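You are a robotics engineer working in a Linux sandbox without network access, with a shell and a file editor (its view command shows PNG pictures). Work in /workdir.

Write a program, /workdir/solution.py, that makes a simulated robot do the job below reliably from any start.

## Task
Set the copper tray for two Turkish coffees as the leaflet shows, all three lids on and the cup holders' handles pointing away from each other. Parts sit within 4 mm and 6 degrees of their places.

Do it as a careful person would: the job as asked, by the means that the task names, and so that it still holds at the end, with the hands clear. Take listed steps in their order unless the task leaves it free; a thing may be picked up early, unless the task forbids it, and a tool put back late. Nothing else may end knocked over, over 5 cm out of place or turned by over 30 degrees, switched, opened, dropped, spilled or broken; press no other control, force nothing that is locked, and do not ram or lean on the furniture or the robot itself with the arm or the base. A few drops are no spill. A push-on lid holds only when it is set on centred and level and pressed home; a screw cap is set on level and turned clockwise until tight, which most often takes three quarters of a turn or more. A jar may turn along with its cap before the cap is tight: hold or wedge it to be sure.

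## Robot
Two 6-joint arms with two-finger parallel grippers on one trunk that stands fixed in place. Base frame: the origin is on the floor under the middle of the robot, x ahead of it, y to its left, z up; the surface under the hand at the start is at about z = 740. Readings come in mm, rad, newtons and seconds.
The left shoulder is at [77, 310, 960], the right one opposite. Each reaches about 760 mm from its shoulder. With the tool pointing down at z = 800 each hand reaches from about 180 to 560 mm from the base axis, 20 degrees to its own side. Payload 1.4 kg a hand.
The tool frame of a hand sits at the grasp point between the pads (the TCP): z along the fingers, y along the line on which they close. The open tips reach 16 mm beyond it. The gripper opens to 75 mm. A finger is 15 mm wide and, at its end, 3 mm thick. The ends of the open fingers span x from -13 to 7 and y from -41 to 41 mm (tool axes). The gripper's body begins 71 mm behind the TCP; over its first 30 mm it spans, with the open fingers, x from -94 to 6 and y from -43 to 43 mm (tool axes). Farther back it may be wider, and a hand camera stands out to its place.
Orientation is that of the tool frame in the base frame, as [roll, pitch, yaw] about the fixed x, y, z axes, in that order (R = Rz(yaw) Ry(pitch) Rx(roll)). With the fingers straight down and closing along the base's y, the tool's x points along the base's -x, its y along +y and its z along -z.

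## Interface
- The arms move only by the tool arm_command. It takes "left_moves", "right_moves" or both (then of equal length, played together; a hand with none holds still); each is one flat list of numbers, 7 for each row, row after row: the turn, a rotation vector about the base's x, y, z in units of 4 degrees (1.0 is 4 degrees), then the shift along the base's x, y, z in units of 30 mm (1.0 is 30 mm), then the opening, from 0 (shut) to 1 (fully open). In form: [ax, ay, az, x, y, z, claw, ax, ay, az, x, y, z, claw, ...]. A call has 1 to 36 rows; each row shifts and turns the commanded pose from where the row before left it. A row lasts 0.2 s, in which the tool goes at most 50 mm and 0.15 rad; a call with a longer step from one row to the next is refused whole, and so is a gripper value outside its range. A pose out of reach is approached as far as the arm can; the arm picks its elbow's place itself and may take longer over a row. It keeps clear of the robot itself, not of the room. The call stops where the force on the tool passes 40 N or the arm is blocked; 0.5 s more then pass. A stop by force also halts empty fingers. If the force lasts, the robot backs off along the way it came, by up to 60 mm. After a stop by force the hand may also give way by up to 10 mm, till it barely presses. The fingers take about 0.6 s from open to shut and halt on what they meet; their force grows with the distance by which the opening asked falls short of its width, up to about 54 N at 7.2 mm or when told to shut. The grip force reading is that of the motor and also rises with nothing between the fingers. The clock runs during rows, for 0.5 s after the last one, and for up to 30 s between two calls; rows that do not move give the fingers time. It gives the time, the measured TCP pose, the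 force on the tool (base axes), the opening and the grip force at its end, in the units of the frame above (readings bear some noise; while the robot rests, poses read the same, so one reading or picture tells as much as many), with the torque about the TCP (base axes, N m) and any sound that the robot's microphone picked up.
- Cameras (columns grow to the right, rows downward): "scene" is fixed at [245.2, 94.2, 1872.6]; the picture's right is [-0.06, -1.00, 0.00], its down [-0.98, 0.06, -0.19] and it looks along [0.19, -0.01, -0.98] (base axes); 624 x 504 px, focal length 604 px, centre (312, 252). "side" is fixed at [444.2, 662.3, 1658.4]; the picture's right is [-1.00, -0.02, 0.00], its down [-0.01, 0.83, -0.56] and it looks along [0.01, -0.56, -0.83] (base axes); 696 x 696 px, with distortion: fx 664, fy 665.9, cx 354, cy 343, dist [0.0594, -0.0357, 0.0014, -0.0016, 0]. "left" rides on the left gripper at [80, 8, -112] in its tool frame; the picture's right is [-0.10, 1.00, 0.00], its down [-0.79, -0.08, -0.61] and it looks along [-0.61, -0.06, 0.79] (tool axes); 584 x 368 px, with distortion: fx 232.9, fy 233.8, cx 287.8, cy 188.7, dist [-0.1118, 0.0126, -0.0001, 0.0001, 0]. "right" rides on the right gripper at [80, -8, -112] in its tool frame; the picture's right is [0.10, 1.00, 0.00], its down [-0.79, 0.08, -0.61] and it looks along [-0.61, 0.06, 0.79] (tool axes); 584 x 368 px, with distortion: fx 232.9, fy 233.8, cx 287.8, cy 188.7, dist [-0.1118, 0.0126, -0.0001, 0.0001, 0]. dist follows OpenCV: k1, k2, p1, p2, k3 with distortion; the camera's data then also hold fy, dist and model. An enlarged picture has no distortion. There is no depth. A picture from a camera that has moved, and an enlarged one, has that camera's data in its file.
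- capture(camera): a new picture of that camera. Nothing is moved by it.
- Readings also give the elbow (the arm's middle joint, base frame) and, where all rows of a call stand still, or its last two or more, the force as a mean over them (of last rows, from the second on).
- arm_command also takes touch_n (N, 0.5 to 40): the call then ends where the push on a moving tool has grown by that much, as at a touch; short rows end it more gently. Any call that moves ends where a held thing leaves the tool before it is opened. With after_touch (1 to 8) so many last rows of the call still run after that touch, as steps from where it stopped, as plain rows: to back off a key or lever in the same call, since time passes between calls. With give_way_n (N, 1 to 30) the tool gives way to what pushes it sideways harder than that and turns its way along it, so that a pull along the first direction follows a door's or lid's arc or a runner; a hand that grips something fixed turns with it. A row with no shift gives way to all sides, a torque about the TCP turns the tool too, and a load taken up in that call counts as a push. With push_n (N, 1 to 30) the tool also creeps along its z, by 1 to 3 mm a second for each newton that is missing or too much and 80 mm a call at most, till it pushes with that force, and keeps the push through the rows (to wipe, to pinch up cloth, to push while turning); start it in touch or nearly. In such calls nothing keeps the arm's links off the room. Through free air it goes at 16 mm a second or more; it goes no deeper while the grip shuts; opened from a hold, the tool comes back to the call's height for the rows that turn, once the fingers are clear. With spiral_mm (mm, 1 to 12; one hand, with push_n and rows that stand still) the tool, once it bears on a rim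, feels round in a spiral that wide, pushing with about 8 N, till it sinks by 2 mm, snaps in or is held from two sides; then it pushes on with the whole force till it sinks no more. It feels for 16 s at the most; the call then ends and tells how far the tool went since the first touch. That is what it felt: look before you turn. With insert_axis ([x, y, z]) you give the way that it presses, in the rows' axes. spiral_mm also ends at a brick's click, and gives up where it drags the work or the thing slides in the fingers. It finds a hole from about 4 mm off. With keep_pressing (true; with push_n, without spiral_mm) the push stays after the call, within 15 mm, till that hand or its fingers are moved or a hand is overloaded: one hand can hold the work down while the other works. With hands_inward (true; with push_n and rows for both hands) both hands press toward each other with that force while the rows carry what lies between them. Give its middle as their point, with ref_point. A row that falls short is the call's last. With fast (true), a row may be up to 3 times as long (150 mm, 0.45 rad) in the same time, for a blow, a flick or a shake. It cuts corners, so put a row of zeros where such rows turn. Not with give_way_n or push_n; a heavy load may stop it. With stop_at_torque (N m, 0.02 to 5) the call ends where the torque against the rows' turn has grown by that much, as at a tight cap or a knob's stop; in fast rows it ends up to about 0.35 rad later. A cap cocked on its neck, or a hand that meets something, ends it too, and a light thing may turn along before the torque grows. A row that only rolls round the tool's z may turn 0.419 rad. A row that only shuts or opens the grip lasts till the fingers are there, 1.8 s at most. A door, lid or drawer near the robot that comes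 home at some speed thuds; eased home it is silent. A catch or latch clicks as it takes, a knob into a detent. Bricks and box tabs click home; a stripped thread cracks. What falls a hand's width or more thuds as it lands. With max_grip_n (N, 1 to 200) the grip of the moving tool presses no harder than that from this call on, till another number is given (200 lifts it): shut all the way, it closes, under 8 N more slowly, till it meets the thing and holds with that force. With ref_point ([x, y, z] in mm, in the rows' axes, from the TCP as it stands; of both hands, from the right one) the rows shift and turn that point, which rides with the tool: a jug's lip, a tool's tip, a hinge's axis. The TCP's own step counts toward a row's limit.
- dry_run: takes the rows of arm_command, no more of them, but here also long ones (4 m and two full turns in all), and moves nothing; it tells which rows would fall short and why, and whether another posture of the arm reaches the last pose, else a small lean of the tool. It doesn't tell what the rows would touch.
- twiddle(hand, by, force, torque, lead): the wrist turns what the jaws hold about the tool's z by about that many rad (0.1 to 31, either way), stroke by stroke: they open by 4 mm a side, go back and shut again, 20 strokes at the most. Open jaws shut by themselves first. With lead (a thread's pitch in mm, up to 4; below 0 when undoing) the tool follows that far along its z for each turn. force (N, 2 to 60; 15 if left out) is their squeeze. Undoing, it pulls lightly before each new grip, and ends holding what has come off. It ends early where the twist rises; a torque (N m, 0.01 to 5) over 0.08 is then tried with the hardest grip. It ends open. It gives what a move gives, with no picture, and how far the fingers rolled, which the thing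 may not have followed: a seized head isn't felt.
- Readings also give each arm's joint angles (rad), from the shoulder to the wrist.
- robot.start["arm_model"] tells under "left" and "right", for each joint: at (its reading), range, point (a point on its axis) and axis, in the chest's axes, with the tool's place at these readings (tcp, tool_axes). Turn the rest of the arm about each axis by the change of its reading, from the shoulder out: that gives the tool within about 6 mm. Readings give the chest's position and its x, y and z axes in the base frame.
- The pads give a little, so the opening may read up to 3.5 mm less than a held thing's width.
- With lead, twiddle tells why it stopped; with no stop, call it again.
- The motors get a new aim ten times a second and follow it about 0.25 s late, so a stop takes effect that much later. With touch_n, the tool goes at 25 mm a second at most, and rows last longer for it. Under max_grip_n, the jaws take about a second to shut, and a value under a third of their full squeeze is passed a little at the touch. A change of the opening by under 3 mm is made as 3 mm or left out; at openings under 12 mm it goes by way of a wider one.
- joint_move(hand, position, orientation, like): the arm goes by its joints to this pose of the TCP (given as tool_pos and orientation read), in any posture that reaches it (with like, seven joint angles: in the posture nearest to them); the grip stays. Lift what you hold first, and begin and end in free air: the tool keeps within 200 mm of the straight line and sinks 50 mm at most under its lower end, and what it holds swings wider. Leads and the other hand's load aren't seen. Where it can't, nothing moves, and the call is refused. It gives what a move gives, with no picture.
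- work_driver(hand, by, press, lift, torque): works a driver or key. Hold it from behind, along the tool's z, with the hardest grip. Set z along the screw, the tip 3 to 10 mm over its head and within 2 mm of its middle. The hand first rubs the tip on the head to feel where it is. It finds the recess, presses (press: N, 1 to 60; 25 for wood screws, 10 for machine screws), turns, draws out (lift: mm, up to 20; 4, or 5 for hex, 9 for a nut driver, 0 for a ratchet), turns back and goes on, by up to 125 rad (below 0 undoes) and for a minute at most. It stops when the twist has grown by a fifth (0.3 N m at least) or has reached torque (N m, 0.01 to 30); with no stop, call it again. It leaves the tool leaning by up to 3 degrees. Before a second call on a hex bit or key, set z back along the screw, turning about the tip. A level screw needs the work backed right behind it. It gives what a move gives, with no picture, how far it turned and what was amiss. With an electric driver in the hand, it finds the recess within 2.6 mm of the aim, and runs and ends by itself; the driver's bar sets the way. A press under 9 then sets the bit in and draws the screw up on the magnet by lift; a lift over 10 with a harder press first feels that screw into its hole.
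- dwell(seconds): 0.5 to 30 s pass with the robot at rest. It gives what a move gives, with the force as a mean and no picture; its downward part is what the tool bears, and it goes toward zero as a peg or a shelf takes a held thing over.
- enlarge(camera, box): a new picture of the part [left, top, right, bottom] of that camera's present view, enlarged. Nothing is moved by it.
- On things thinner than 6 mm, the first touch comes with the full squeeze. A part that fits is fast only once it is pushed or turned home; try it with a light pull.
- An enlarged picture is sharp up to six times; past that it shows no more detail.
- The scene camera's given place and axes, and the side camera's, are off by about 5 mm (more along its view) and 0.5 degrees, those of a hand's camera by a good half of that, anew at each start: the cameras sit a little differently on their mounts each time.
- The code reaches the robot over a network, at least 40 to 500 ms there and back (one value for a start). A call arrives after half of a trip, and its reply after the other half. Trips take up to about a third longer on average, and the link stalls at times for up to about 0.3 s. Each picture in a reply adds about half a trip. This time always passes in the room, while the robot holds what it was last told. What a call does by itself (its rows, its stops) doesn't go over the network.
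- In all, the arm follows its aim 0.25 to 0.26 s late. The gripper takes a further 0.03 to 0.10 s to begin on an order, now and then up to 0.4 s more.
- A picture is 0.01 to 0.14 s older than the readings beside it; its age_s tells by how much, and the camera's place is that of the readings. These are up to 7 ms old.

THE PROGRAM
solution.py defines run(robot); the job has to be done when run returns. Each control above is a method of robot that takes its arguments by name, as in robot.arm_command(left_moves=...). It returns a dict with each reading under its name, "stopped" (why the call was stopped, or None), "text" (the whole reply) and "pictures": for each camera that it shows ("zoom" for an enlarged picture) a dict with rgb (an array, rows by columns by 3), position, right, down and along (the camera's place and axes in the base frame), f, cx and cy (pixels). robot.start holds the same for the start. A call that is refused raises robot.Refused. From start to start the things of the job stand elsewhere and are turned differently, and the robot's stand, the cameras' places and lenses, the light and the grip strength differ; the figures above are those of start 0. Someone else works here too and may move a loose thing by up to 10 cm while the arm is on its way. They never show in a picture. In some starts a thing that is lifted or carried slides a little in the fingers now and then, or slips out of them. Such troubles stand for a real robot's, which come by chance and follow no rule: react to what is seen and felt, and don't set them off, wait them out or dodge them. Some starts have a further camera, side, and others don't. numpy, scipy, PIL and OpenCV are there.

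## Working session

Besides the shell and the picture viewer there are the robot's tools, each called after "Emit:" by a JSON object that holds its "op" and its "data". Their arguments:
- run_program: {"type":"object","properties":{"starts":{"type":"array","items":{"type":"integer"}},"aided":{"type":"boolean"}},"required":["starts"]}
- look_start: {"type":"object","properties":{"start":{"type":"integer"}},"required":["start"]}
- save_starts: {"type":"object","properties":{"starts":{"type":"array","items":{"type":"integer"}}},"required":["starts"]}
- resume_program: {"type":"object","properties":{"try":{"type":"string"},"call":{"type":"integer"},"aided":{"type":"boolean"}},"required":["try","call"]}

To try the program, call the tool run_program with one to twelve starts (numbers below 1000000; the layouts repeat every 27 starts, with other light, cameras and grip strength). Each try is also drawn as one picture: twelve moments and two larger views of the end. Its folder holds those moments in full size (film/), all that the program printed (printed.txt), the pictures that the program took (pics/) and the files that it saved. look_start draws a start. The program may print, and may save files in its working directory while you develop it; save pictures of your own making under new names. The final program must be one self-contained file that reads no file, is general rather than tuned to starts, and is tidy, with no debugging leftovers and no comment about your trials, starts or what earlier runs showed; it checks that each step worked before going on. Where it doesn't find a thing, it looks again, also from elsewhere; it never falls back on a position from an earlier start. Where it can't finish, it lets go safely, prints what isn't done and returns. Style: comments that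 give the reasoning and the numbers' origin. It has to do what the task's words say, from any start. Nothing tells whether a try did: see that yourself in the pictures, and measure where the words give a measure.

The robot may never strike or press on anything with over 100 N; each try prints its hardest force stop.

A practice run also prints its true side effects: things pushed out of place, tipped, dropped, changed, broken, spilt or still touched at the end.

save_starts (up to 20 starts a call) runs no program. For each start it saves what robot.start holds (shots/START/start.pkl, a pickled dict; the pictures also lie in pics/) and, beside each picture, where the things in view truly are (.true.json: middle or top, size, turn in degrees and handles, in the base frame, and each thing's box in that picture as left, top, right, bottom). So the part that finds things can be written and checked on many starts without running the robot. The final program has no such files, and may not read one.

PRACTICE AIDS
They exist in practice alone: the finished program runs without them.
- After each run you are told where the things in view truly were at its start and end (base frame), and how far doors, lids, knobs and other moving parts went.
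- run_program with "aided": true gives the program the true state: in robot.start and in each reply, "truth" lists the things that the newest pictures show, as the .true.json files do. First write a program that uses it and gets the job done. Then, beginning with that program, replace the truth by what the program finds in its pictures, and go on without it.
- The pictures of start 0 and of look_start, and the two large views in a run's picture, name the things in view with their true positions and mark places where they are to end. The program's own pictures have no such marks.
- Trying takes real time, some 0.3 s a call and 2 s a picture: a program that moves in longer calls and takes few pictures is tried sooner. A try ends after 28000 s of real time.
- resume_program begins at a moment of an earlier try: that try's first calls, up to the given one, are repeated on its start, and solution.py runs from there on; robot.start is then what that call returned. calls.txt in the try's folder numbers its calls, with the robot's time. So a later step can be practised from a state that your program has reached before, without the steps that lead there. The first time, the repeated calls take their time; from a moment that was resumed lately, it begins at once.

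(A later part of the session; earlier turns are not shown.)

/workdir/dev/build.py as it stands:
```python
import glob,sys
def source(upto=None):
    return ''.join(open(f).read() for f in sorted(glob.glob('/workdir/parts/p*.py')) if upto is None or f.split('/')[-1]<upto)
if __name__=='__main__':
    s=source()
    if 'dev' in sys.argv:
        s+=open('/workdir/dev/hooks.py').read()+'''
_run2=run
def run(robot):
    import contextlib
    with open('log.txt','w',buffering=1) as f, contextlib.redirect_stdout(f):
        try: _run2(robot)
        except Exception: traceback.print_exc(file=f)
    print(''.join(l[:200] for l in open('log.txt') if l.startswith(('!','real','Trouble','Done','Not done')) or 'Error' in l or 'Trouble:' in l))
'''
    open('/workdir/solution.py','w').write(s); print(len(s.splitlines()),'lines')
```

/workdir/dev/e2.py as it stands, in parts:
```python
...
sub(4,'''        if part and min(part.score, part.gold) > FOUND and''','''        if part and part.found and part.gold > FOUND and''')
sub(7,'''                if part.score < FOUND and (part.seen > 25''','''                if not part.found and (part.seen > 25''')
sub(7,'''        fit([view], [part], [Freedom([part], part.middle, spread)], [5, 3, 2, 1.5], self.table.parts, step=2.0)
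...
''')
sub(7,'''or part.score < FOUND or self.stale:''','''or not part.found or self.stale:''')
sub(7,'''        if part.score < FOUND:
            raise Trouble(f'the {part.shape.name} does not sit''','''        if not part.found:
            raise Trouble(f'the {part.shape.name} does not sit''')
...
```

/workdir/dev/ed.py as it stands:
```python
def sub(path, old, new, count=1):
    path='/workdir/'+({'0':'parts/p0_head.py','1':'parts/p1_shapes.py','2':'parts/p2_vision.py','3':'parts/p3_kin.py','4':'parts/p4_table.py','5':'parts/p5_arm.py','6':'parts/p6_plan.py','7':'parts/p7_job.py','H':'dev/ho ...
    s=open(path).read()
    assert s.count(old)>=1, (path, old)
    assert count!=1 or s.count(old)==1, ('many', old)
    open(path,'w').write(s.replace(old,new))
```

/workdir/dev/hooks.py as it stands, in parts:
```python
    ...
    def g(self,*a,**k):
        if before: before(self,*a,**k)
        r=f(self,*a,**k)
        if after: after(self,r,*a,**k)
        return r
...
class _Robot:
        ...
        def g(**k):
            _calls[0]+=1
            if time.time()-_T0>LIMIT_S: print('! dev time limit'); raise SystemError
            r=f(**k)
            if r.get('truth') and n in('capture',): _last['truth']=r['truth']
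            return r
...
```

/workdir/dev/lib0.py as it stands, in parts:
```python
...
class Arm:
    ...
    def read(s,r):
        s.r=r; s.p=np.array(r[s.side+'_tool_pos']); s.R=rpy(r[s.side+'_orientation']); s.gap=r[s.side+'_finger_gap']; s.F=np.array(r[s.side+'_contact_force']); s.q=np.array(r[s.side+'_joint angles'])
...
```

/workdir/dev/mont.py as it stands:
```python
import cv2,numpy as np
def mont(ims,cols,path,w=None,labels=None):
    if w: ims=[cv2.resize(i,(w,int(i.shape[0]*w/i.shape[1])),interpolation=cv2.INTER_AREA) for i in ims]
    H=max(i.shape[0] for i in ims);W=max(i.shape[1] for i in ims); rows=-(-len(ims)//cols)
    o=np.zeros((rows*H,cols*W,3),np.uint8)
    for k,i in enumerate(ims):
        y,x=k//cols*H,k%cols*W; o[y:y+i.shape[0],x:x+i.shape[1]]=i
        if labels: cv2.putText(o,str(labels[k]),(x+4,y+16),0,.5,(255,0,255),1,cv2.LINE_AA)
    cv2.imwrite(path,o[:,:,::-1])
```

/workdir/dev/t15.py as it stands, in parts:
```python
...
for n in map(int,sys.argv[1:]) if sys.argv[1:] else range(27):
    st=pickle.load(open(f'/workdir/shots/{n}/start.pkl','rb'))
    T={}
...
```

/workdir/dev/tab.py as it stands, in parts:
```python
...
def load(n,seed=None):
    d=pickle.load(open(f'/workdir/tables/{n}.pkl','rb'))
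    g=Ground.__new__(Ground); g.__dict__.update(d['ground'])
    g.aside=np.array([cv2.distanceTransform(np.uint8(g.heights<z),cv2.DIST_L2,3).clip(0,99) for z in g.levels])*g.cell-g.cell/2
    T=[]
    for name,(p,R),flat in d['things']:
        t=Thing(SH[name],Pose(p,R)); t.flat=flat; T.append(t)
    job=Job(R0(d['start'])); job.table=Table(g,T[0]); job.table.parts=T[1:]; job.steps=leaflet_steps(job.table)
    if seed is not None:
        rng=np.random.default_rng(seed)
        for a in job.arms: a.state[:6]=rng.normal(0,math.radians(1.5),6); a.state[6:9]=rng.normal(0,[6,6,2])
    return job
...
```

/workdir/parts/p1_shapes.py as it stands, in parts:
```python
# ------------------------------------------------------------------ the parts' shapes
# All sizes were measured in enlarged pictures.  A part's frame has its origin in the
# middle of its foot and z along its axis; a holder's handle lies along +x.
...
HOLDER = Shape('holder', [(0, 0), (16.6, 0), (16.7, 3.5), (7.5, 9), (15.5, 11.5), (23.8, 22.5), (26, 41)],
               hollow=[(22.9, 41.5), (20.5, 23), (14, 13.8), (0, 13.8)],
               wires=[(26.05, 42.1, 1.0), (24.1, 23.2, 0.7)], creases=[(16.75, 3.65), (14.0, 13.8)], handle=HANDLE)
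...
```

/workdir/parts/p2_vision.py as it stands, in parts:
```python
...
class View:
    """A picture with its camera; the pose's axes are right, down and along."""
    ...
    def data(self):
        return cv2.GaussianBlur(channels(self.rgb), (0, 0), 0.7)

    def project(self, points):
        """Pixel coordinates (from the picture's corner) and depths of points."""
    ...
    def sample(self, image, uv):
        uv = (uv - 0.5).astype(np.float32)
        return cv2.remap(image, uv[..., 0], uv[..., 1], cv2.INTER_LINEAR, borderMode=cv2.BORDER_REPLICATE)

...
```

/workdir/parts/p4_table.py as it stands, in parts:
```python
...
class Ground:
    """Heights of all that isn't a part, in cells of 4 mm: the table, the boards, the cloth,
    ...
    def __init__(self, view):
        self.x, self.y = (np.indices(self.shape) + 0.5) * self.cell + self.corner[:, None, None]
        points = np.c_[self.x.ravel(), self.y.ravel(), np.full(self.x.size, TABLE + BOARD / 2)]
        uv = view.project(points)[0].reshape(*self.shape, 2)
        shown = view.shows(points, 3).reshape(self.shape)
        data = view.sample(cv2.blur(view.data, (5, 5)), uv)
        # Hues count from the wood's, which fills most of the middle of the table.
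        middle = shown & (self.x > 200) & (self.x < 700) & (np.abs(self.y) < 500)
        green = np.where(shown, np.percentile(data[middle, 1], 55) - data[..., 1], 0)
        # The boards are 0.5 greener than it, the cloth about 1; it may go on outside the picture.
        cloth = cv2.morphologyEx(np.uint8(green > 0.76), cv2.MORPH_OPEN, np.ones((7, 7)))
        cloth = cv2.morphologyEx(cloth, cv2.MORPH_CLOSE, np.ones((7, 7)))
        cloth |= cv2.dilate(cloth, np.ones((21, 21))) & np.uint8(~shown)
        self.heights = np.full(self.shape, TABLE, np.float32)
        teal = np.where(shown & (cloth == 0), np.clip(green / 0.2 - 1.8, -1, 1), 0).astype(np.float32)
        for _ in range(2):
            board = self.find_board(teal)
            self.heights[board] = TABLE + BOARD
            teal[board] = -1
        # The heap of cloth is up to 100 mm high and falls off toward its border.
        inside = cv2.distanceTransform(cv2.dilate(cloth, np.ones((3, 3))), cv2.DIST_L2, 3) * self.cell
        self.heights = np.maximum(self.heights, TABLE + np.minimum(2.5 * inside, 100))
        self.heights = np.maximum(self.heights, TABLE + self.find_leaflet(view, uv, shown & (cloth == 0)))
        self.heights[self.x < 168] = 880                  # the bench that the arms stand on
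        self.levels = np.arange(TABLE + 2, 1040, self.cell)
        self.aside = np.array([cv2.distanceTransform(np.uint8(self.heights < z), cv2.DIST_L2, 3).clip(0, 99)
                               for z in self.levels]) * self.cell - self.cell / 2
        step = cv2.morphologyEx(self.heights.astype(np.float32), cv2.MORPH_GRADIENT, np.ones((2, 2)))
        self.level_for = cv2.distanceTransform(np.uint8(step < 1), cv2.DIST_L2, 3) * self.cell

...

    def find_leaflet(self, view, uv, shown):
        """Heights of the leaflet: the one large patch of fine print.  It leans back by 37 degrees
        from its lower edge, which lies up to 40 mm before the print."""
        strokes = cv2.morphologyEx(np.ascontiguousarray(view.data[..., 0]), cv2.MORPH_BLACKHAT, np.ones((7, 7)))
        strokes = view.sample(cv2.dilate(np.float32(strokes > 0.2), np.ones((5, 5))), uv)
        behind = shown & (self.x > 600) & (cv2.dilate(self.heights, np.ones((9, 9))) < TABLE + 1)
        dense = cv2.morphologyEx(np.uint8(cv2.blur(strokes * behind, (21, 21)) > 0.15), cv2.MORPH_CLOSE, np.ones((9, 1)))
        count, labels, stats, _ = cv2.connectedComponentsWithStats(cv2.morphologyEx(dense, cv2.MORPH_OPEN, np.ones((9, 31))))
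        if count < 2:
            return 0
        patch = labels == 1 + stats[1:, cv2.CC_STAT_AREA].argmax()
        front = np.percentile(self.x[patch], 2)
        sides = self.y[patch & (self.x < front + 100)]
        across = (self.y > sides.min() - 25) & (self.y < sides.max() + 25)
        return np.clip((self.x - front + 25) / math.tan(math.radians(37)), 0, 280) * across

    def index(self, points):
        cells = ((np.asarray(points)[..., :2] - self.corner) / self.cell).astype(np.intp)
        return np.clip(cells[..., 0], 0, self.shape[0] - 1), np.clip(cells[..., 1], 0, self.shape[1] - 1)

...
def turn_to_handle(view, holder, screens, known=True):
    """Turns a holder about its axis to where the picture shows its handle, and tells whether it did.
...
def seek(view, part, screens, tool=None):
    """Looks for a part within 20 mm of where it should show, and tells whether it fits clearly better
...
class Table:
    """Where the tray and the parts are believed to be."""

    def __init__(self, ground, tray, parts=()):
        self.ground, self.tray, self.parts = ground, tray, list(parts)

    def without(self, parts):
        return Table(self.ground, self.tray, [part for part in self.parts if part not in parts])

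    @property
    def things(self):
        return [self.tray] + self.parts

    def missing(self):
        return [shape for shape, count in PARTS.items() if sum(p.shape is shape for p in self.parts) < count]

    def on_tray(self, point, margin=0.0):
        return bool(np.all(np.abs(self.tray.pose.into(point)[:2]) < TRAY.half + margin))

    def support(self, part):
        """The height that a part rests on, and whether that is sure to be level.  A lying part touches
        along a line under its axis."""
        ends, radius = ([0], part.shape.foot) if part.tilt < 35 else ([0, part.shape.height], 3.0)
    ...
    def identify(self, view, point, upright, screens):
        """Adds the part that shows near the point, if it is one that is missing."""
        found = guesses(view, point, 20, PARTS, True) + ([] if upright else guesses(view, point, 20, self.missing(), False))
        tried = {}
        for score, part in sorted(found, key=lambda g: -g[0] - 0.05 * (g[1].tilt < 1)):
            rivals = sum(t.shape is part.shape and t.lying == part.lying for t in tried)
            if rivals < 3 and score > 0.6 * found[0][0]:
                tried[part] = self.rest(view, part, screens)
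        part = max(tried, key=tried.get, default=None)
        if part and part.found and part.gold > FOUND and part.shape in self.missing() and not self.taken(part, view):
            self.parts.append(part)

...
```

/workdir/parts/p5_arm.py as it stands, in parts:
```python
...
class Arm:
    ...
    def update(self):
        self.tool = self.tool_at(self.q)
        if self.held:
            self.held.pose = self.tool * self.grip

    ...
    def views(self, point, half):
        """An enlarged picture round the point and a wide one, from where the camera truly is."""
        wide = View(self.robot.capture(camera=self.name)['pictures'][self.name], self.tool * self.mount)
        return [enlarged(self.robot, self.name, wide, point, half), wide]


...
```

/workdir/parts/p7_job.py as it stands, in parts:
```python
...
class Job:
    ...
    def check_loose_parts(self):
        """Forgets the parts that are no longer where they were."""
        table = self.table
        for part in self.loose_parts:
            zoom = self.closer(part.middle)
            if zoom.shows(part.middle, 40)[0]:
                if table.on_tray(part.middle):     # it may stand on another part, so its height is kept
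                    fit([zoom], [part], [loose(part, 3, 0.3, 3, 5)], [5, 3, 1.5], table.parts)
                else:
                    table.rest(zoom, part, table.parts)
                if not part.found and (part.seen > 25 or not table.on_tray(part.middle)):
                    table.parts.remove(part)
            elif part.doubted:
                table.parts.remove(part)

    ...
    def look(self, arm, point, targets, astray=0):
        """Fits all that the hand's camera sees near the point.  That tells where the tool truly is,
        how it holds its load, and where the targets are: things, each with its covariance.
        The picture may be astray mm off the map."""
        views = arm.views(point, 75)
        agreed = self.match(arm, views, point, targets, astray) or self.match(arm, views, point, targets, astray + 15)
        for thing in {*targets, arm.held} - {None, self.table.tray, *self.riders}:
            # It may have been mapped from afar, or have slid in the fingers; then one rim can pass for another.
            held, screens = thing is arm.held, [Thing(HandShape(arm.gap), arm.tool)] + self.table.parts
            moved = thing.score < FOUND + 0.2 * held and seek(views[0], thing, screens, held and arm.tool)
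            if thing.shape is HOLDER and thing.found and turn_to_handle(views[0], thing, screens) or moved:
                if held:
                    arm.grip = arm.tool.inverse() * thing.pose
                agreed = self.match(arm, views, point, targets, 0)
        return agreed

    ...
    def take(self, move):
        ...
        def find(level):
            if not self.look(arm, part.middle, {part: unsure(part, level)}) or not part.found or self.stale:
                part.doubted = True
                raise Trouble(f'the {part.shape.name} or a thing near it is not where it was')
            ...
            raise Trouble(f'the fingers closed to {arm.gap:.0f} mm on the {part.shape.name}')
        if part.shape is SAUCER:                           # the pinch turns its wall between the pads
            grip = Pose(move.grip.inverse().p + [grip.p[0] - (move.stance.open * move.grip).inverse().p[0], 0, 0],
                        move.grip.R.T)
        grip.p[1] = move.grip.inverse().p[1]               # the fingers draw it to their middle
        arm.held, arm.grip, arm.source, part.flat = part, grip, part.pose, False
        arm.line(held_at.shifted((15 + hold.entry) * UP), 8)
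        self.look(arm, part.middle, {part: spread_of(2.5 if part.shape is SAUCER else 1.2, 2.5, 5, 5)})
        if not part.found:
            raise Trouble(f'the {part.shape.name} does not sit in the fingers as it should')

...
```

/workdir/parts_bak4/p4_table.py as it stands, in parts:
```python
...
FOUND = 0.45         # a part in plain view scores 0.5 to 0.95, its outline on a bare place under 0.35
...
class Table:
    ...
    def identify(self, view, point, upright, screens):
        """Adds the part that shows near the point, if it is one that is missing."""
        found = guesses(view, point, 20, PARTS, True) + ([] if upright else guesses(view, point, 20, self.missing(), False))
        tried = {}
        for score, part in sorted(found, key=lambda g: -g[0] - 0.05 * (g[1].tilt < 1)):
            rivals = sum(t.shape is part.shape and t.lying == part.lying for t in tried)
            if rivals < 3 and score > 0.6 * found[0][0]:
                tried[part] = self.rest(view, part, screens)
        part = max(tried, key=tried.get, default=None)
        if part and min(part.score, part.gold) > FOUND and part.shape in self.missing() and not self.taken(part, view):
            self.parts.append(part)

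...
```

View /workdir/pics/a.png

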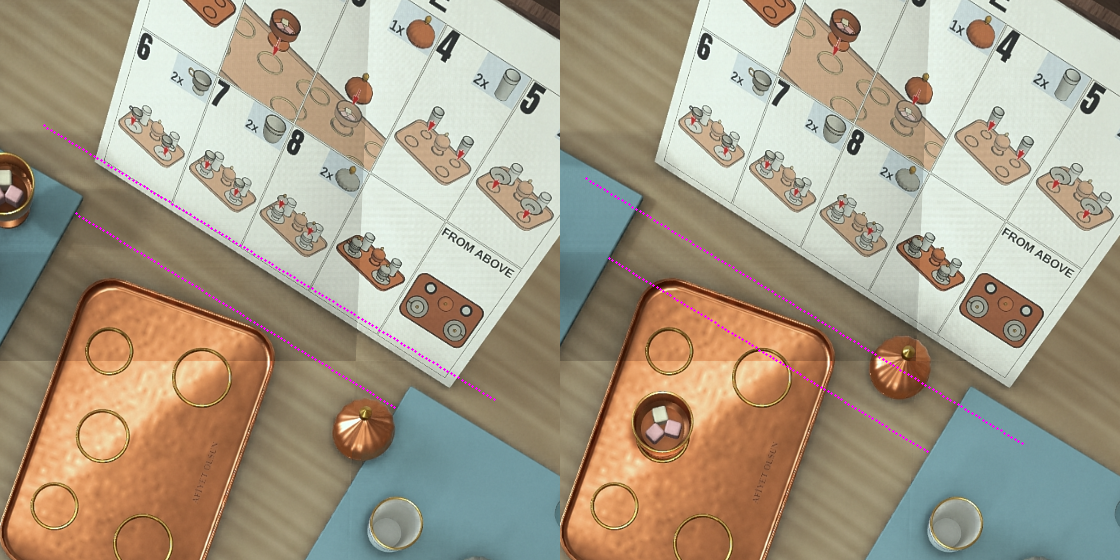

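```bash
cd /workdir/dev; ls ../tables | tr '\n' ' '; ls ../runs | tr '\n' ' '; cat > t44.py <<'EOF'
from core import *
ims=[]
for n in range(27):
    try: d=pickle.load(open(f'/workdir/tables/{n}.pkl','rb'))
    except Exception: ims.append(np.zeros((110,280,3),np.uint8)); continue
    v=View(d['start']['pictures']['scene'])
    x,y=np.meshgrid(np.linspace(900,600,110),np.linspace(430,-330,280),indexing='ij')
    uv=v.project(np.c_[x.ravel(),y.ravel(),np.full(x.size,744.)])[0].reshape(110,280,2)
    im=v.sample(v.rgb,uv).copy(); H=d['ground']['heights']; g=Ground.__new__(Ground); h=H[g.index(np.dstack([x,y]))]
    im[np.abs(h-760)<3]=(255,0,255); cv2.putText(im,str(n),(2,12),0,.45,(255,255,0),1); ims.append(im)
ims.append(0*ims[0])
cv2.imwrite('/workdir/pics/a.png',np.vstack([np.hstack(ims[k:k+4]) for k in range(0,28,4)])[...,::-1])
EOF
python t44.py
```

```text
0.pkl 1.pkl 15.pkl 1b.pkl 23.pkl 26.pkl 9.pkl 026_start2 026_start3 026_start5 026_start7 027_start0 027_start1 027_start19 027_start22 029_start0 029_start1 029_start15 029_start20 029_start23 029_start9 030_start1 030_start9 031_start1 032_start1 032_start10 032_start20 032_start25 032_start26 032_start9 
```

View /workdir/pics/a.png

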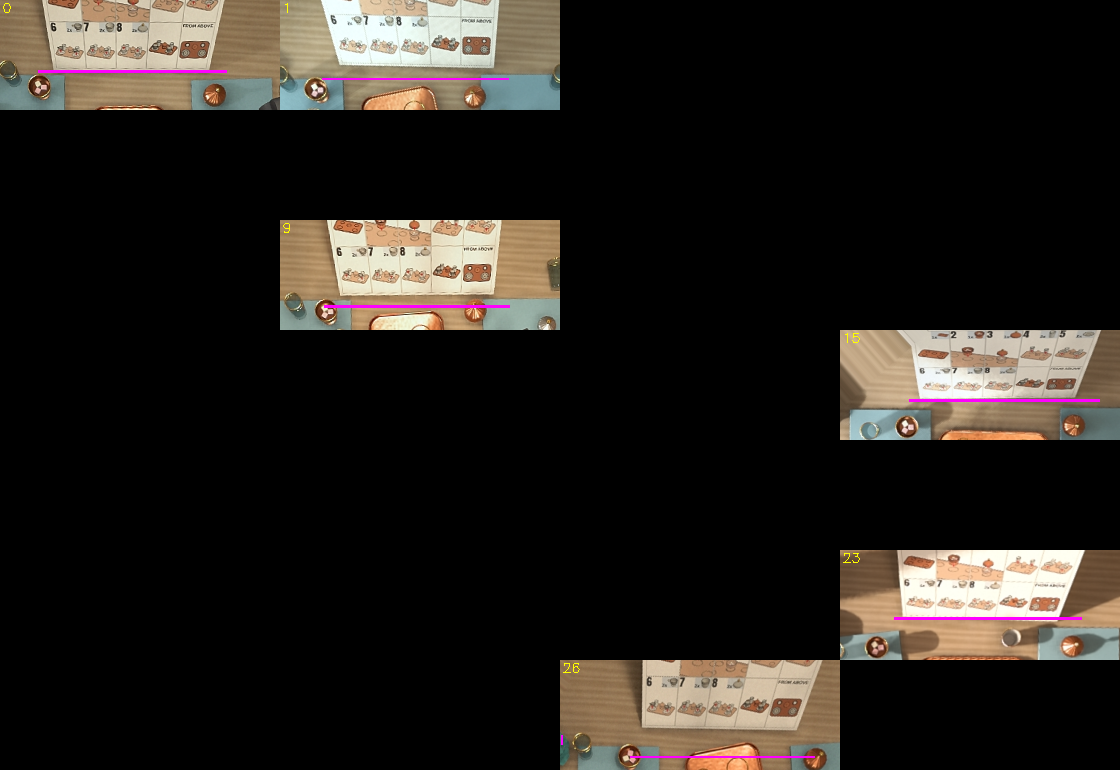

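```bash
cd /workdir/dev; ls ../shots | tr '\n' ' '; cat > t45.py <<'EOF'
from core import *
ims=[]
def front_of(view,patch_hint=None):
    g=Ground.__new__(Ground); g.x,g.y=(np.indices(g.shape)+.5)*g.cell+g.corner[:,None,None]
    return g
for n in sorted(int(s.split('/')[-1]) for s in glob.glob('/workdir/shots/*')):
    st=pickle.load(open(f'/workdir/shots/{n}/start.pkl','rb')); v=View(st['pictures']['scene'])
    x,y=np.meshgrid(np.linspace(900,600,75),np.linspace(430,-330,190),indexing='ij')
    uv=v.project(np.c_[x.ravel(),y.ravel(),np.full(x.size,744.)])[0].reshape(75,190,2)
    im=v.sample(v.rgb,uv).copy(); cv2.putText(im,str(n),(2,12),0,.45,(255,255,0),1); ims.append(im)
ims+=[0*ims[0]]*(-len(ims)%6)
cv2.imwrite('/workdir/pics/a.png',np.vstack([np.hstack(ims[k:k+6]) for k in range(0,len(ims),6)])[...,::-1])
EOF
python t45.py
```

```text
0 1 10 11 12 13 14 15 16 17 18 19 2 20 21 22 23 24 25 26 27 28 29 3 30 31 32 33 34 35 36 37 38 39 4 5 6 7 8 9 
```

View /workdir/pics/a.png

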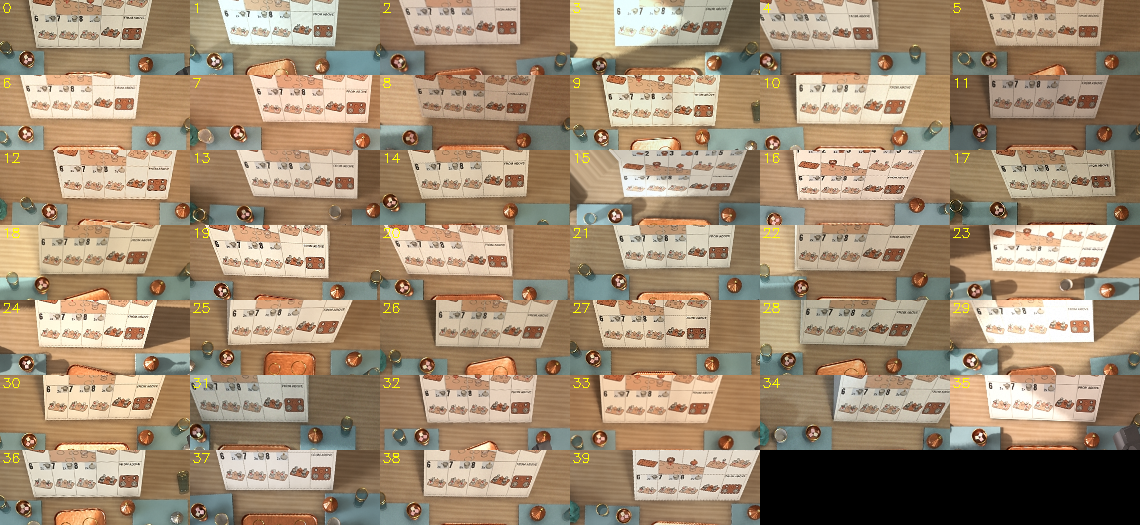

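```bash
cd /workdir/dev; cat > e4.py <<'EOF'
from ed import sub
s=open('/workdir/parts/p4_table.py').read()
a=s.index('    def find_leaflet'); b=s.index('    def index(self')
s=s[:a]+'''    def find_leaflet(self, blue):
        """Heights of the leaflet.  It faces the robot and leans back by 37 degrees.  Its lower edge is
        410 mm long; behind the parts, no other step from wood to something bluer is as long."""
        step = np.clip(np.roll(blue, -2, axis=0) - np.roll(blue, 2, axis=0), -0.25, 0.25)
        edge = cv2.blur(np.float32(step), (103, 1)) * (self.x > 620) * (self.x < 790)
        at = np.unravel_index(edge.argmax(), self.shape)
        across = np.abs(self.y - self.y[at]) < 230
        return np.clip((self.x - self.x[at] + 10) / math.tan(math.radians(37)), 0, 280) * across

'''+s[b:]
open('/workdir/parts/p4_table.py','w').write(s)
sub(4,'self.find_leaflet(view, uv, shown & (cloth == 0))','self.find_leaflet(data[..., 0] - data[..., 2] / 1.5)')
sub(1,'''    @property
    def found(self):
        """Seen along its axis, a lying glass shows little but its far rim."""
        return self.score > FOUND - 0.06 * (self.shape.clear and self.lying)

''','')
sub(4,'part.found and part.gold > FOUND','min(part.score, part.gold) > FOUND')
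sub(7,'if not part.found and (part.seen','if part.score < FOUND and (part.seen')
sub(7,'or not part.found or self.stale','or part.score < FOUND or self.stale')
sub(7,'        if not part.found:\n','        if part.score < FOUND:\n')
sub(7,'''            moved = thing.score < FOUND + 0.2 * held and seek(views[0], thing, screens, held and arm.tool)
            if thing.shape is HOLDER and thing.found and turn_to_handle(views[0], thing, screens) or moved:
''','''            moved = thing.score < FOUND + 0.25 * (held or thing.lying) and seek(views[0], thing, screens, held and arm.tool)
            if thing.shape is HOLDER and thing.score > FOUND and turn_to_handle(views[0], thing, screens) or moved:
''')
EOF
python e4.py; cat > t45.py <<'EOF'
from core import *
ims=[]
for n in sorted(int(s.split('/')[-1]) for s in glob.glob('/workdir/shots/*')):
    st=pickle.load(open(f'/workdir/shots/{n}/start.pkl','rb')); P=dict(st['pictures']['scene'])
    P.update(rgb=cv2.resize(P['rgb'],None,fx=3,fy=3),f=3*P['f'],cx=3*P['cx'],cy=3*P['cy']); v=View(P); g=Ground(v)
    x,y=np.meshgrid(np.linspace(900,600,75),np.linspace(430,-330,190),indexing='ij')
    uv=v.project(np.c_[x.ravel(),y.ravel(),np.full(x.size,744.)])[0].reshape(75,190,2)
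    im=v.sample(v.rgb,uv).copy(); h=g.heights[g.index(np.dstack([x,y]))]; im[np.abs(h-753.3)<2.6]=(255,0,255)
    cv2.putText(im,str(n),(2,12),0,.45,(255,255,0),1); ims.append(im)
ims+=[0*ims[0]]*(-len(ims)%6)
cv2.imwrite('/workdir/pics/a.png',np.vstack([np.hstack(ims[k:k+6]) for k in range(0,len(ims),6)])[...,::-1])
EOF
python t45.py
```

```text
(no output)
```

View /workdir/pics/a.png

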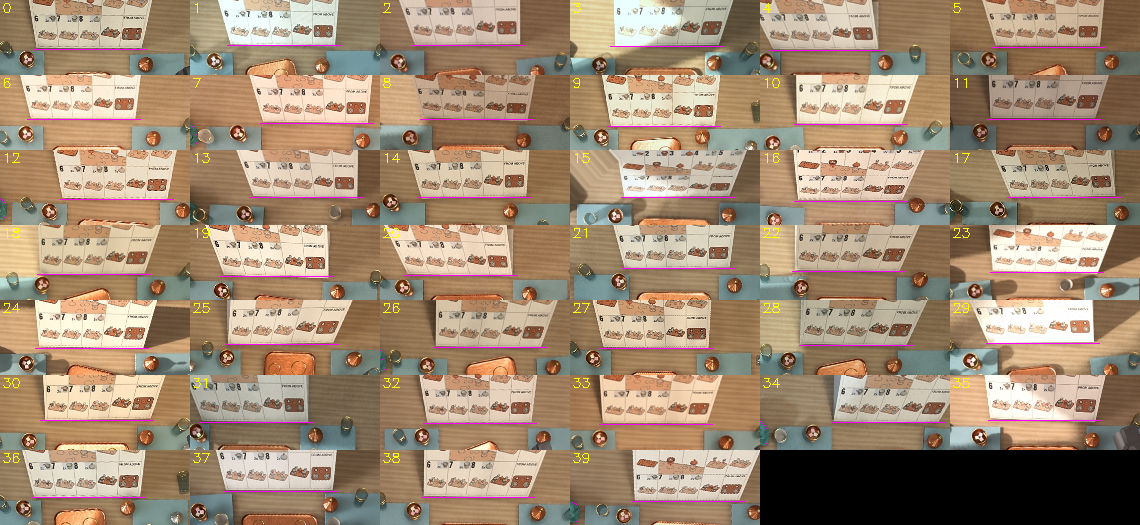

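```bash
cd /workdir; python dev/build.py dev; rm -rf runs/026* runs/027* runs/030* runs/031*; df -h . | tail -1
```

```text
2113 lines
/dev/vda        252G  4.2G   77G   6% /
```

Emit:
{"op": "run_program", "data": {"starts": [9,20,1,11,12,14], "aided": true}}

```text
start 9: the program ran to its end; ended at 973 s after 641 calls; force stops 0; side effects: none; picture: runs/033_start9/film.png
truly, at the start (base frame, mm): copper coffee tray middle [501.0, 87.0, 747.0], turned 4.0 degrees; metal saucer middle [409.0, 300.0, 756.0], turned -150.0 degrees; cup holder middle [339.0, 451.0, 761.0], turned 175.0 degrees; porcelain cup middle [566.0, 266.0, 770.0], turned 142.0 degrees; small cup lid middle [551.0, 377.0, 770.0], turned 82.0 degrees; small water glass middle [655.0, 385.0, 784.0], turned 150.0 degrees; metal saucer middle [328.0, -169.0, 748.0], turned 29.0 degrees; cup holder middle [396.0, -300.0, 769.0], turned -40.0 degrees; porcelain cup middle [550.0, -170.0, 770.0], turned -90.0 degrees; small cup lid middle [611.0, -287.0, 770.0], turned 85.0 degrees; small water glass middle [748.0, -314.0, 761.0], turned -90.0 degrees; footed sweet bowl middle [643.0, 305.0, 770.0], turned -90.0 degrees; large sweet lid middle [654.0, -91.0, 772.0], turned -6.0 degrees; cup board middle [545.0, 355.0, 744.0], turned -90.0 degrees; sweets board middle [545.0, -225.0, 744.0], turned -90.0 degrees
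truly, at the end (base frame, mm): copper coffee tray middle [501.0, 87.0, 747.0], turned 4.0 degrees; metal saucer middle [593.0, 54.0, 752.0], turned 174.0 degrees; cup holder middle [407.0, 44.0, 769.0], turned -176.0 degrees; porcelain cup middle [594.0, 53.0, 784.0], turned 91.0 degrees; small cup lid middle [595.0, 53.0, 823.0], turned 27.0 degrees; small water glass middle [417.0, 141.0, 780.0], turned 9.0 degrees; metal saucer middle [417.0, 45.0, 752.0], turned 42.0 degrees; cup holder middle [603.0, 55.0, 769.0], turned 5.0 degrees; porcelain cup middle [418.0, 44.0, 784.0], turned -57.0 degrees; small cup lid middle [418.0, 44.0, 823.0], turned 40.0 degrees; small water glass middle [581.0, 150.0, 780.0], turned -106.0 degrees; footed sweet bowl middle [499.0, 122.0, 766.0], turned -85.0 degrees; large sweet lid middle [499.0, 123.0, 810.0], turned -35.0 degrees
Done: the tray is set.
real time 1541.3680589199066

start 20: the program ran to its end; ended at 918 s after 655 calls; force stops 0; side effects: none; picture: runs/033_start20/film.png
truly, at the start (base frame, mm): copper coffee tray middle [526.0, 67.0, 747.0], turned -89.0 degrees; metal saucer middle [457.0, 310.0, 756.0], turned -90.0 degrees; cup holder middle [415.0, 533.0, 761.0], turned -172.0 degrees; porcelain cup middle [550.0, 300.0, 770.0], turned -90.0 degrees; small cup lid middle [570.0, 441.0, 770.0], turned -180.0 degrees; small water glass middle [669.0, 394.0, 784.0], turned -104.0 degrees; metal saucer middle [397.0, -154.0, 755.0], turned -4.0 degrees; cup holder middle [378.0, -303.0, 763.0], turned 125.0 degrees; porcelain cup middle [544.0, -200.0, 770.0], turned 91.0 degrees; small cup lid middle [587.0, -349.0, 767.0], turned 169.0 degrees; small water glass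 middle [733.0, -375.0, 760.0], turned -137.0 degrees; footed sweet bowl middle [643.0, 305.0, 770.0], turned -90.0 degrees; large sweet lid middle [626.0, -181.0, 776.0], turned 61.0 degrees; cup board middle [545.0, 355.0, 744.0], turned -90.0 degrees; sweets board middle [545.0, -225.0, 744.0], turned -90.0 degrees
truly, at the end (base frame, mm): copper coffee tray middle [526.0, 67.0, 747.0], turned -89.0 degrees; metal saucer middle [487.0, 156.0, 752.0], turned -57.0 degrees; cup holder middle [488.0, 165.0, 769.0], turned 90.0 degrees; porcelain cup middle [489.0, 156.0, 784.0], turned 52.0 degrees; small cup lid middle [490.0, 156.0, 823.0], turned -67.0 degrees; small water glass middle [583.0, 151.0, 780.0], turned 171.0 degrees; metal saucer middle [490.0, -22.0, 752.0], turned 54.0 degrees; cup holder middle [491.0, -32.0, 769.0], turned -89.0 degrees; porcelain cup middle [492.0, -22.0, 784.0], turned 112.0 degrees; small cup lid middle [492.0, -21.0, 823.0], turned -11.0 degrees; small water glass middle [587.0, -13.0, 780.0], turned 163.0 degrees; footed sweet bowl middle [561.0, 67.0, 766.0], turned -151.0 degrees; large sweet lid middle [561.0, 67.0, 810.0], turned 132.0 degrees
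Done: the tray is set.
real time 1453.2936670780182

start 1: the program ran to its end; ended at 791 s after 699 calls; force stops 0; side effects: none; picture: runs/033_start1/film.png
truly, at the start (base frame, mm): copper coffee tray middle [496.0, 87.0, 747.0], turned 12.0 degrees; metal saucer middle [448.0, 319.0, 756.0], turned -88.0 degrees; cup holder middle [404.0, 504.0, 759.0], turned 175.0 degrees; porcelain cup middle [557.0, 325.0, 770.0], turned -177.0 degrees; small cup lid middle [535.0, 393.0, 770.0], turned -171.0 degrees; small water glass middle [660.0, 403.0, 784.0], turned 14.0 degrees; metal saucer middle [404.0, -139.0, 756.0], turned 46.0 degrees; cup holder middle [402.0, -286.0, 769.0], turned 152.0 degrees; porcelain cup middle [550.0, -170.0, 770.0], turned -90.0 degrees; small cup lid middle [553.0, -270.0, 770.0], turned -173.0 degrees; small water glass middle [664.0, -320.0, 784.0], turned -163.0 degrees; footed sweet bowl middle [634.0, 320.0, 770.0], turned -88.0 degrees; large sweet lid middle [625.0, -94.0, 772.0], turned -74.0 degrees; cup board middle [535.0, 367.0, 744.0], turned -88.0 degrees; sweets board middle [545.0, -225.0, 744.0], turned -90.0 degrees
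truly, at the end (base frame, mm): copper coffee tray middle [496.0, 87.0, 747.0], turned 12.0 degrees; metal saucer middle [591.0, 67.0, 752.0], turned -119.0 degrees; cup holder middle [600.0, 68.0, 769.0], turned 11.0 degrees; porcelain cup middle [592.0, 65.0, 784.0], turned 45.0 degrees; small cup lid middle [592.0, 64.0, 823.0], turned 83.0 degrees; small water glass middle [565.0, 159.0, 780.0], turned 26.0 degrees; metal saucer middle [418.0, 31.0, 752.0], turned 58.0 degrees; cup holder middle [409.0, 30.0, 769.0], turned -169.0 degrees; porcelain cup middle [418.0, 32.0, 784.0], turned 152.0 degrees; small cup lid middle [419.0, 32.0, 823.0], turned -148.0 degrees; small water glass middle [405.0, 128.0, 780.0], turned -165.0 degrees; footed sweet bowl middle [487.0, 122.0, 766.0], turned -77.0 degrees; large sweet lid middle [487.0, 121.0, 810.0], turned -63.0 degrees
Trouble: the left arm was stopped: stopped in row 6 (left hand): the held thing left the tool; the commanded pose is now the measured one
Done: the tray is set.
real time 1338.6908068656921

start 11: the program ran to its end; ended at 666 s after 571 calls; force stops 0; side effects: none; picture: runs/033_start11/film.png
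truly, at the start (base frame, mm): copper coffee tray middle [505.0, 65.0, 747.0], turned -90.0 degrees; metal saucer middle [407.0, 355.0, 756.0], turned -109.0 degrees; cup holder middle [397.0, 479.0, 766.0], turned 22.0 degrees; porcelain cup middle [550.0, 300.0, 770.0], turned -90.0 degrees; small cup lid middle [558.0, 444.0, 770.0], turned -75.0 degrees; small water glass middle [677.0, 433.0, 784.0], turned -114.0 degrees; metal saucer middle [413.0, -172.0, 756.0], turned 179.0 degrees; cup holder middle [379.0, -318.0, 764.0], turned 106.0 degrees; porcelain cup middle [547.0, -144.0, 770.0], turned 36.0 degrees; small cup lid middle [550.0, -280.0, 770.0], turned -90.0 degrees; small water glass middle [639.0, -305.0, 784.0], turned -166.0 degrees; footed sweet bowl middle [643.0, 305.0, 770.0], turned -90.0 degrees; large sweet lid middle [647.0, -185.0, 776.0], turned -166.0 degrees; cup board middle [545.0, 355.0, 744.0], turned -90.0 degrees; sweets board middle [545.0, -225.0, 744.0], turned -90.0 degrees
truly, at the end (base frame, mm): copper coffee tray middle [505.0, 65.0, 747.0], turned -90.0 degrees; metal saucer middle [466.0, 154.0, 752.0], turned -112.0 degrees; cup holder middle [465.0, 163.0, 769.0], turned 89.0 degrees; porcelain cup middle [465.0, 154.0, 784.0], turned 66.0 degrees; small cup lid middle [464.0, 154.0, 823.0], turned 87.0 degrees; small water glass middle [564.0, 148.0, 780.0], turned 150.0 degrees; metal saucer middle [468.0, -24.0, 752.0], turned 169.0 degrees; cup holder middle [469.0, -34.0, 769.0], turned -90.0 degrees; porcelain cup middle [469.0, -24.0, 784.0], turned 47.0 degrees; small cup lid middle [470.0, -23.0, 823.0], turned 115.0 degrees; small water glass middle [562.0, -17.0, 780.0], turned -137.0 degrees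; footed sweet bowl middle [541.0, 66.0, 766.0], turned -176.0 degrees; large sweet lid middle [541.0, 67.0, 810.0], turned -121.0 degrees
Trouble: the cup or a thing near it is not where it was
Done: the tray is set.
real time 1111.2699537277222

start 12: the program ran to its end; ended at 795 s after 611 calls; force stops 0; side effects: none; picture: runs/033_start12/film.png
truly, at the start (base frame, mm): copper coffee tray middle [509.0, -30.0, 747.0], turned -93.0 degrees; metal saucer middle [438.0, 224.0, 756.0], turned 121.0 degrees; cup holder middle [395.0, 405.0, 763.0], turned 61.0 degrees; porcelain cup middle [565.0, 234.0, 770.0], turned 176.0 degrees; small cup lid middle [558.0, 341.0, 770.0], turned -60.0 degrees; small water glass middle [653.0, 295.0, 784.0], turned -109.0 degrees; metal saucer middle [389.0, -263.0, 753.0], turned -120.0 degrees; cup holder middle [375.0, -387.0, 763.0], turned -129.0 degrees; porcelain cup middle [550.0, -270.0, 770.0], turned -90.0 degrees; small cup lid middle [522.0, -393.0, 770.0], turned -106.0 degrees; small water glass middle [668.0, -411.0, 784.0], turned 14.0 degrees; footed sweet bowl middle [633.0, 216.0, 770.0], turned -92.0 degrees; large sweet lid middle [652.0, -304.0, 776.0], turned 151.0 degrees; cup board middle [536.0, 268.0, 744.0], turned -92.0 degrees; teal t-shirt middle [666.0, 511.0, 771.0], its own corners (two of the hem, then the upper outer ends) [[700.0, 483.0, 742.0], [642.0, 494.0, 741.0], [580.0, 479.0, 741.0], [714.0, 548.0, 741.0]], the middle of its top edge [609.0, 526.0, 762.0], 20% lying open; sweets board middle [545.0, -325.0, 744.0], turned -90.0 degrees
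truly, at the end (base frame, mm): copper coffee tray middle [509.0, -30.0, 747.0], turned -93.0 degrees; metal saucer middle [477.0, 61.0, 752.0], turned 109.0 degrees; cup holder middle [478.0, 70.0, 769.0], turned 85.0 degrees; porcelain cup middle [476.0, 60.0, 784.0], turned -53.0 degrees; small cup lid middle [477.0, 60.0, 823.0], turned -78.0 degrees; small water glass middle [573.0, 47.0, 780.0], turned -172.0 degrees; metal saucer middle [466.0, -117.0, 752.0], turned -79.0 degrees; cup holder middle [465.0, -126.0, 769.0], turned -94.0 degrees; porcelain cup middle [466.0, -115.0, 784.0], turned -139.0 degrees; small cup lid middle [467.0, -115.0, 823.0], turned 161.0 degrees; small water glass middle [562.0, -115.0, 780.0], turned -10.0 degrees; footed sweet bowl middle [546.0, -32.0, 766.0], turned -168.0 degrees; large sweet lid middle [547.0, -32.0, 810.0], turned 116.0 degrees
Done: the tray is set.
real time 1259.256583929062

start 14: the program ran to its end; ended at 698 s after 562 calls; force stops 0; side effects: none; picture: runs/033_start14/film.png
truly, at the start (base frame, mm): copper coffee tray middle [453.0, 120.0, 747.0], turned -177.0 degrees; metal saucer middle [457.0, 310.0, 756.0], turned -90.0 degrees; cup holder middle [382.0, 442.0, 763.0], turned -126.0 degrees; porcelain cup middle [560.0, 343.0, 770.0], turned -176.0 degrees; small cup lid middle [509.0, 455.0, 770.0], turned 3.0 degrees; small water glass middle [670.0, 455.0, 784.0], turned -38.0 degrees; metal saucer middle [418.0, -209.0, 756.0], turned 17.0 degrees; cup holder middle [423.0, -332.0, 769.0], turned -143.0 degrees; porcelain cup middle [526.0, -80.0, 762.0], turned -117.0 degrees; small cup lid middle [558.0, -322.0, 770.0], turned -10.0 degrees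; small water glass middle [571.0, -216.0, 784.0], turned 171.0 degrees; footed sweet bowl middle [675.0, 368.0, 770.0], turned -99.0 degrees; large sweet lid middle [656.0, -92.0, 772.0], turned 171.0 degrees; cup board middle [545.0, 355.0, 744.0], turned -90.0 degrees
truly, at the end (base frame, mm): copper coffee tray middle [453.0, 120.0, 747.0], turned -177.0 degrees; metal saucer middle [540.0, 163.0, 752.0], turned -124.0 degrees; cup holder middle [550.0, 164.0, 769.0], turned 3.0 degrees; porcelain cup middle [542.0, 164.0, 784.0], turned 157.0 degrees; small cup lid middle [542.0, 163.0, 823.0], turned -177.0 degrees; small water glass middle [540.0, 67.0, 780.0], turned -130.0 degrees; metal saucer middle [364.0, 153.0, 752.0], turned 132.0 degrees; cup holder middle [356.0, 154.0, 769.0], turned -176.0 degrees; porcelain cup middle [366.0, 155.0, 784.0], turned -58.0 degrees; small cup lid middle [366.0, 154.0, 823.0], turned 40.0 degrees; small water glass middle [375.0, 59.0, 780.0], turned 169.0 degrees; footed sweet bowl middle [457.0, 84.0, 766.0], turned 144.0 degrees; large sweet lid middle [457.0, 84.0, 810.0], turned 127.0 degrees
Done: the tray is set.
real time 1119.3973715305328
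```

```bash
cd /workdir/runs; ls 033_start9 | tr '\n' ' '; ls 033_start9/film | tr '\n' ' '; cat 033_start9/printed.txt | head; tail -3 033_start9/calls.txt | cut -c1-200; cat ../dev/puts.py
```

```text
calls.txt dbg dump film film.png follow.pkl log.txt pics printed.txt solution.py table.pkl 00_0s.png 01_42s.png 02_78s.png 03_113s.png 04_160s.png 05_229s.png 06_322s.png 07_455s.png 08_623s.png 09_735s.png 10_860s.png 11_973s.png Done: the tray is set.
real time 1541.3680589199066

639 971.2 s enlarge
640 971.8 s enlarge
641 972.8 s enlarge
import sys,re,glob
for f in sorted(sum((glob.glob(f'/workdir/runs/{a}*/log.txt') for a in sys.argv[1:]),[])):
    print(f)
    L=open(f).read().splitlines()
    for i,l in enumerate(L):
        if l.startswith('PUT') and 'relay' not in l:
            eq=[k for k in range(max(0,i-8),i) if L[k].strip().startswith('=')]
            s=[re.sub(r' tray \[.*?\] \S+ view',' v',L[k].strip()) for k in eq[-3:]]
            name=l.split(' [')[0].split(' ',2)[2]
            print(' ',name,'|',' | '.join(re.sub(r'\s+',' ',x.replace('= ','')) for x in s[:1]+s[-1:]))
```

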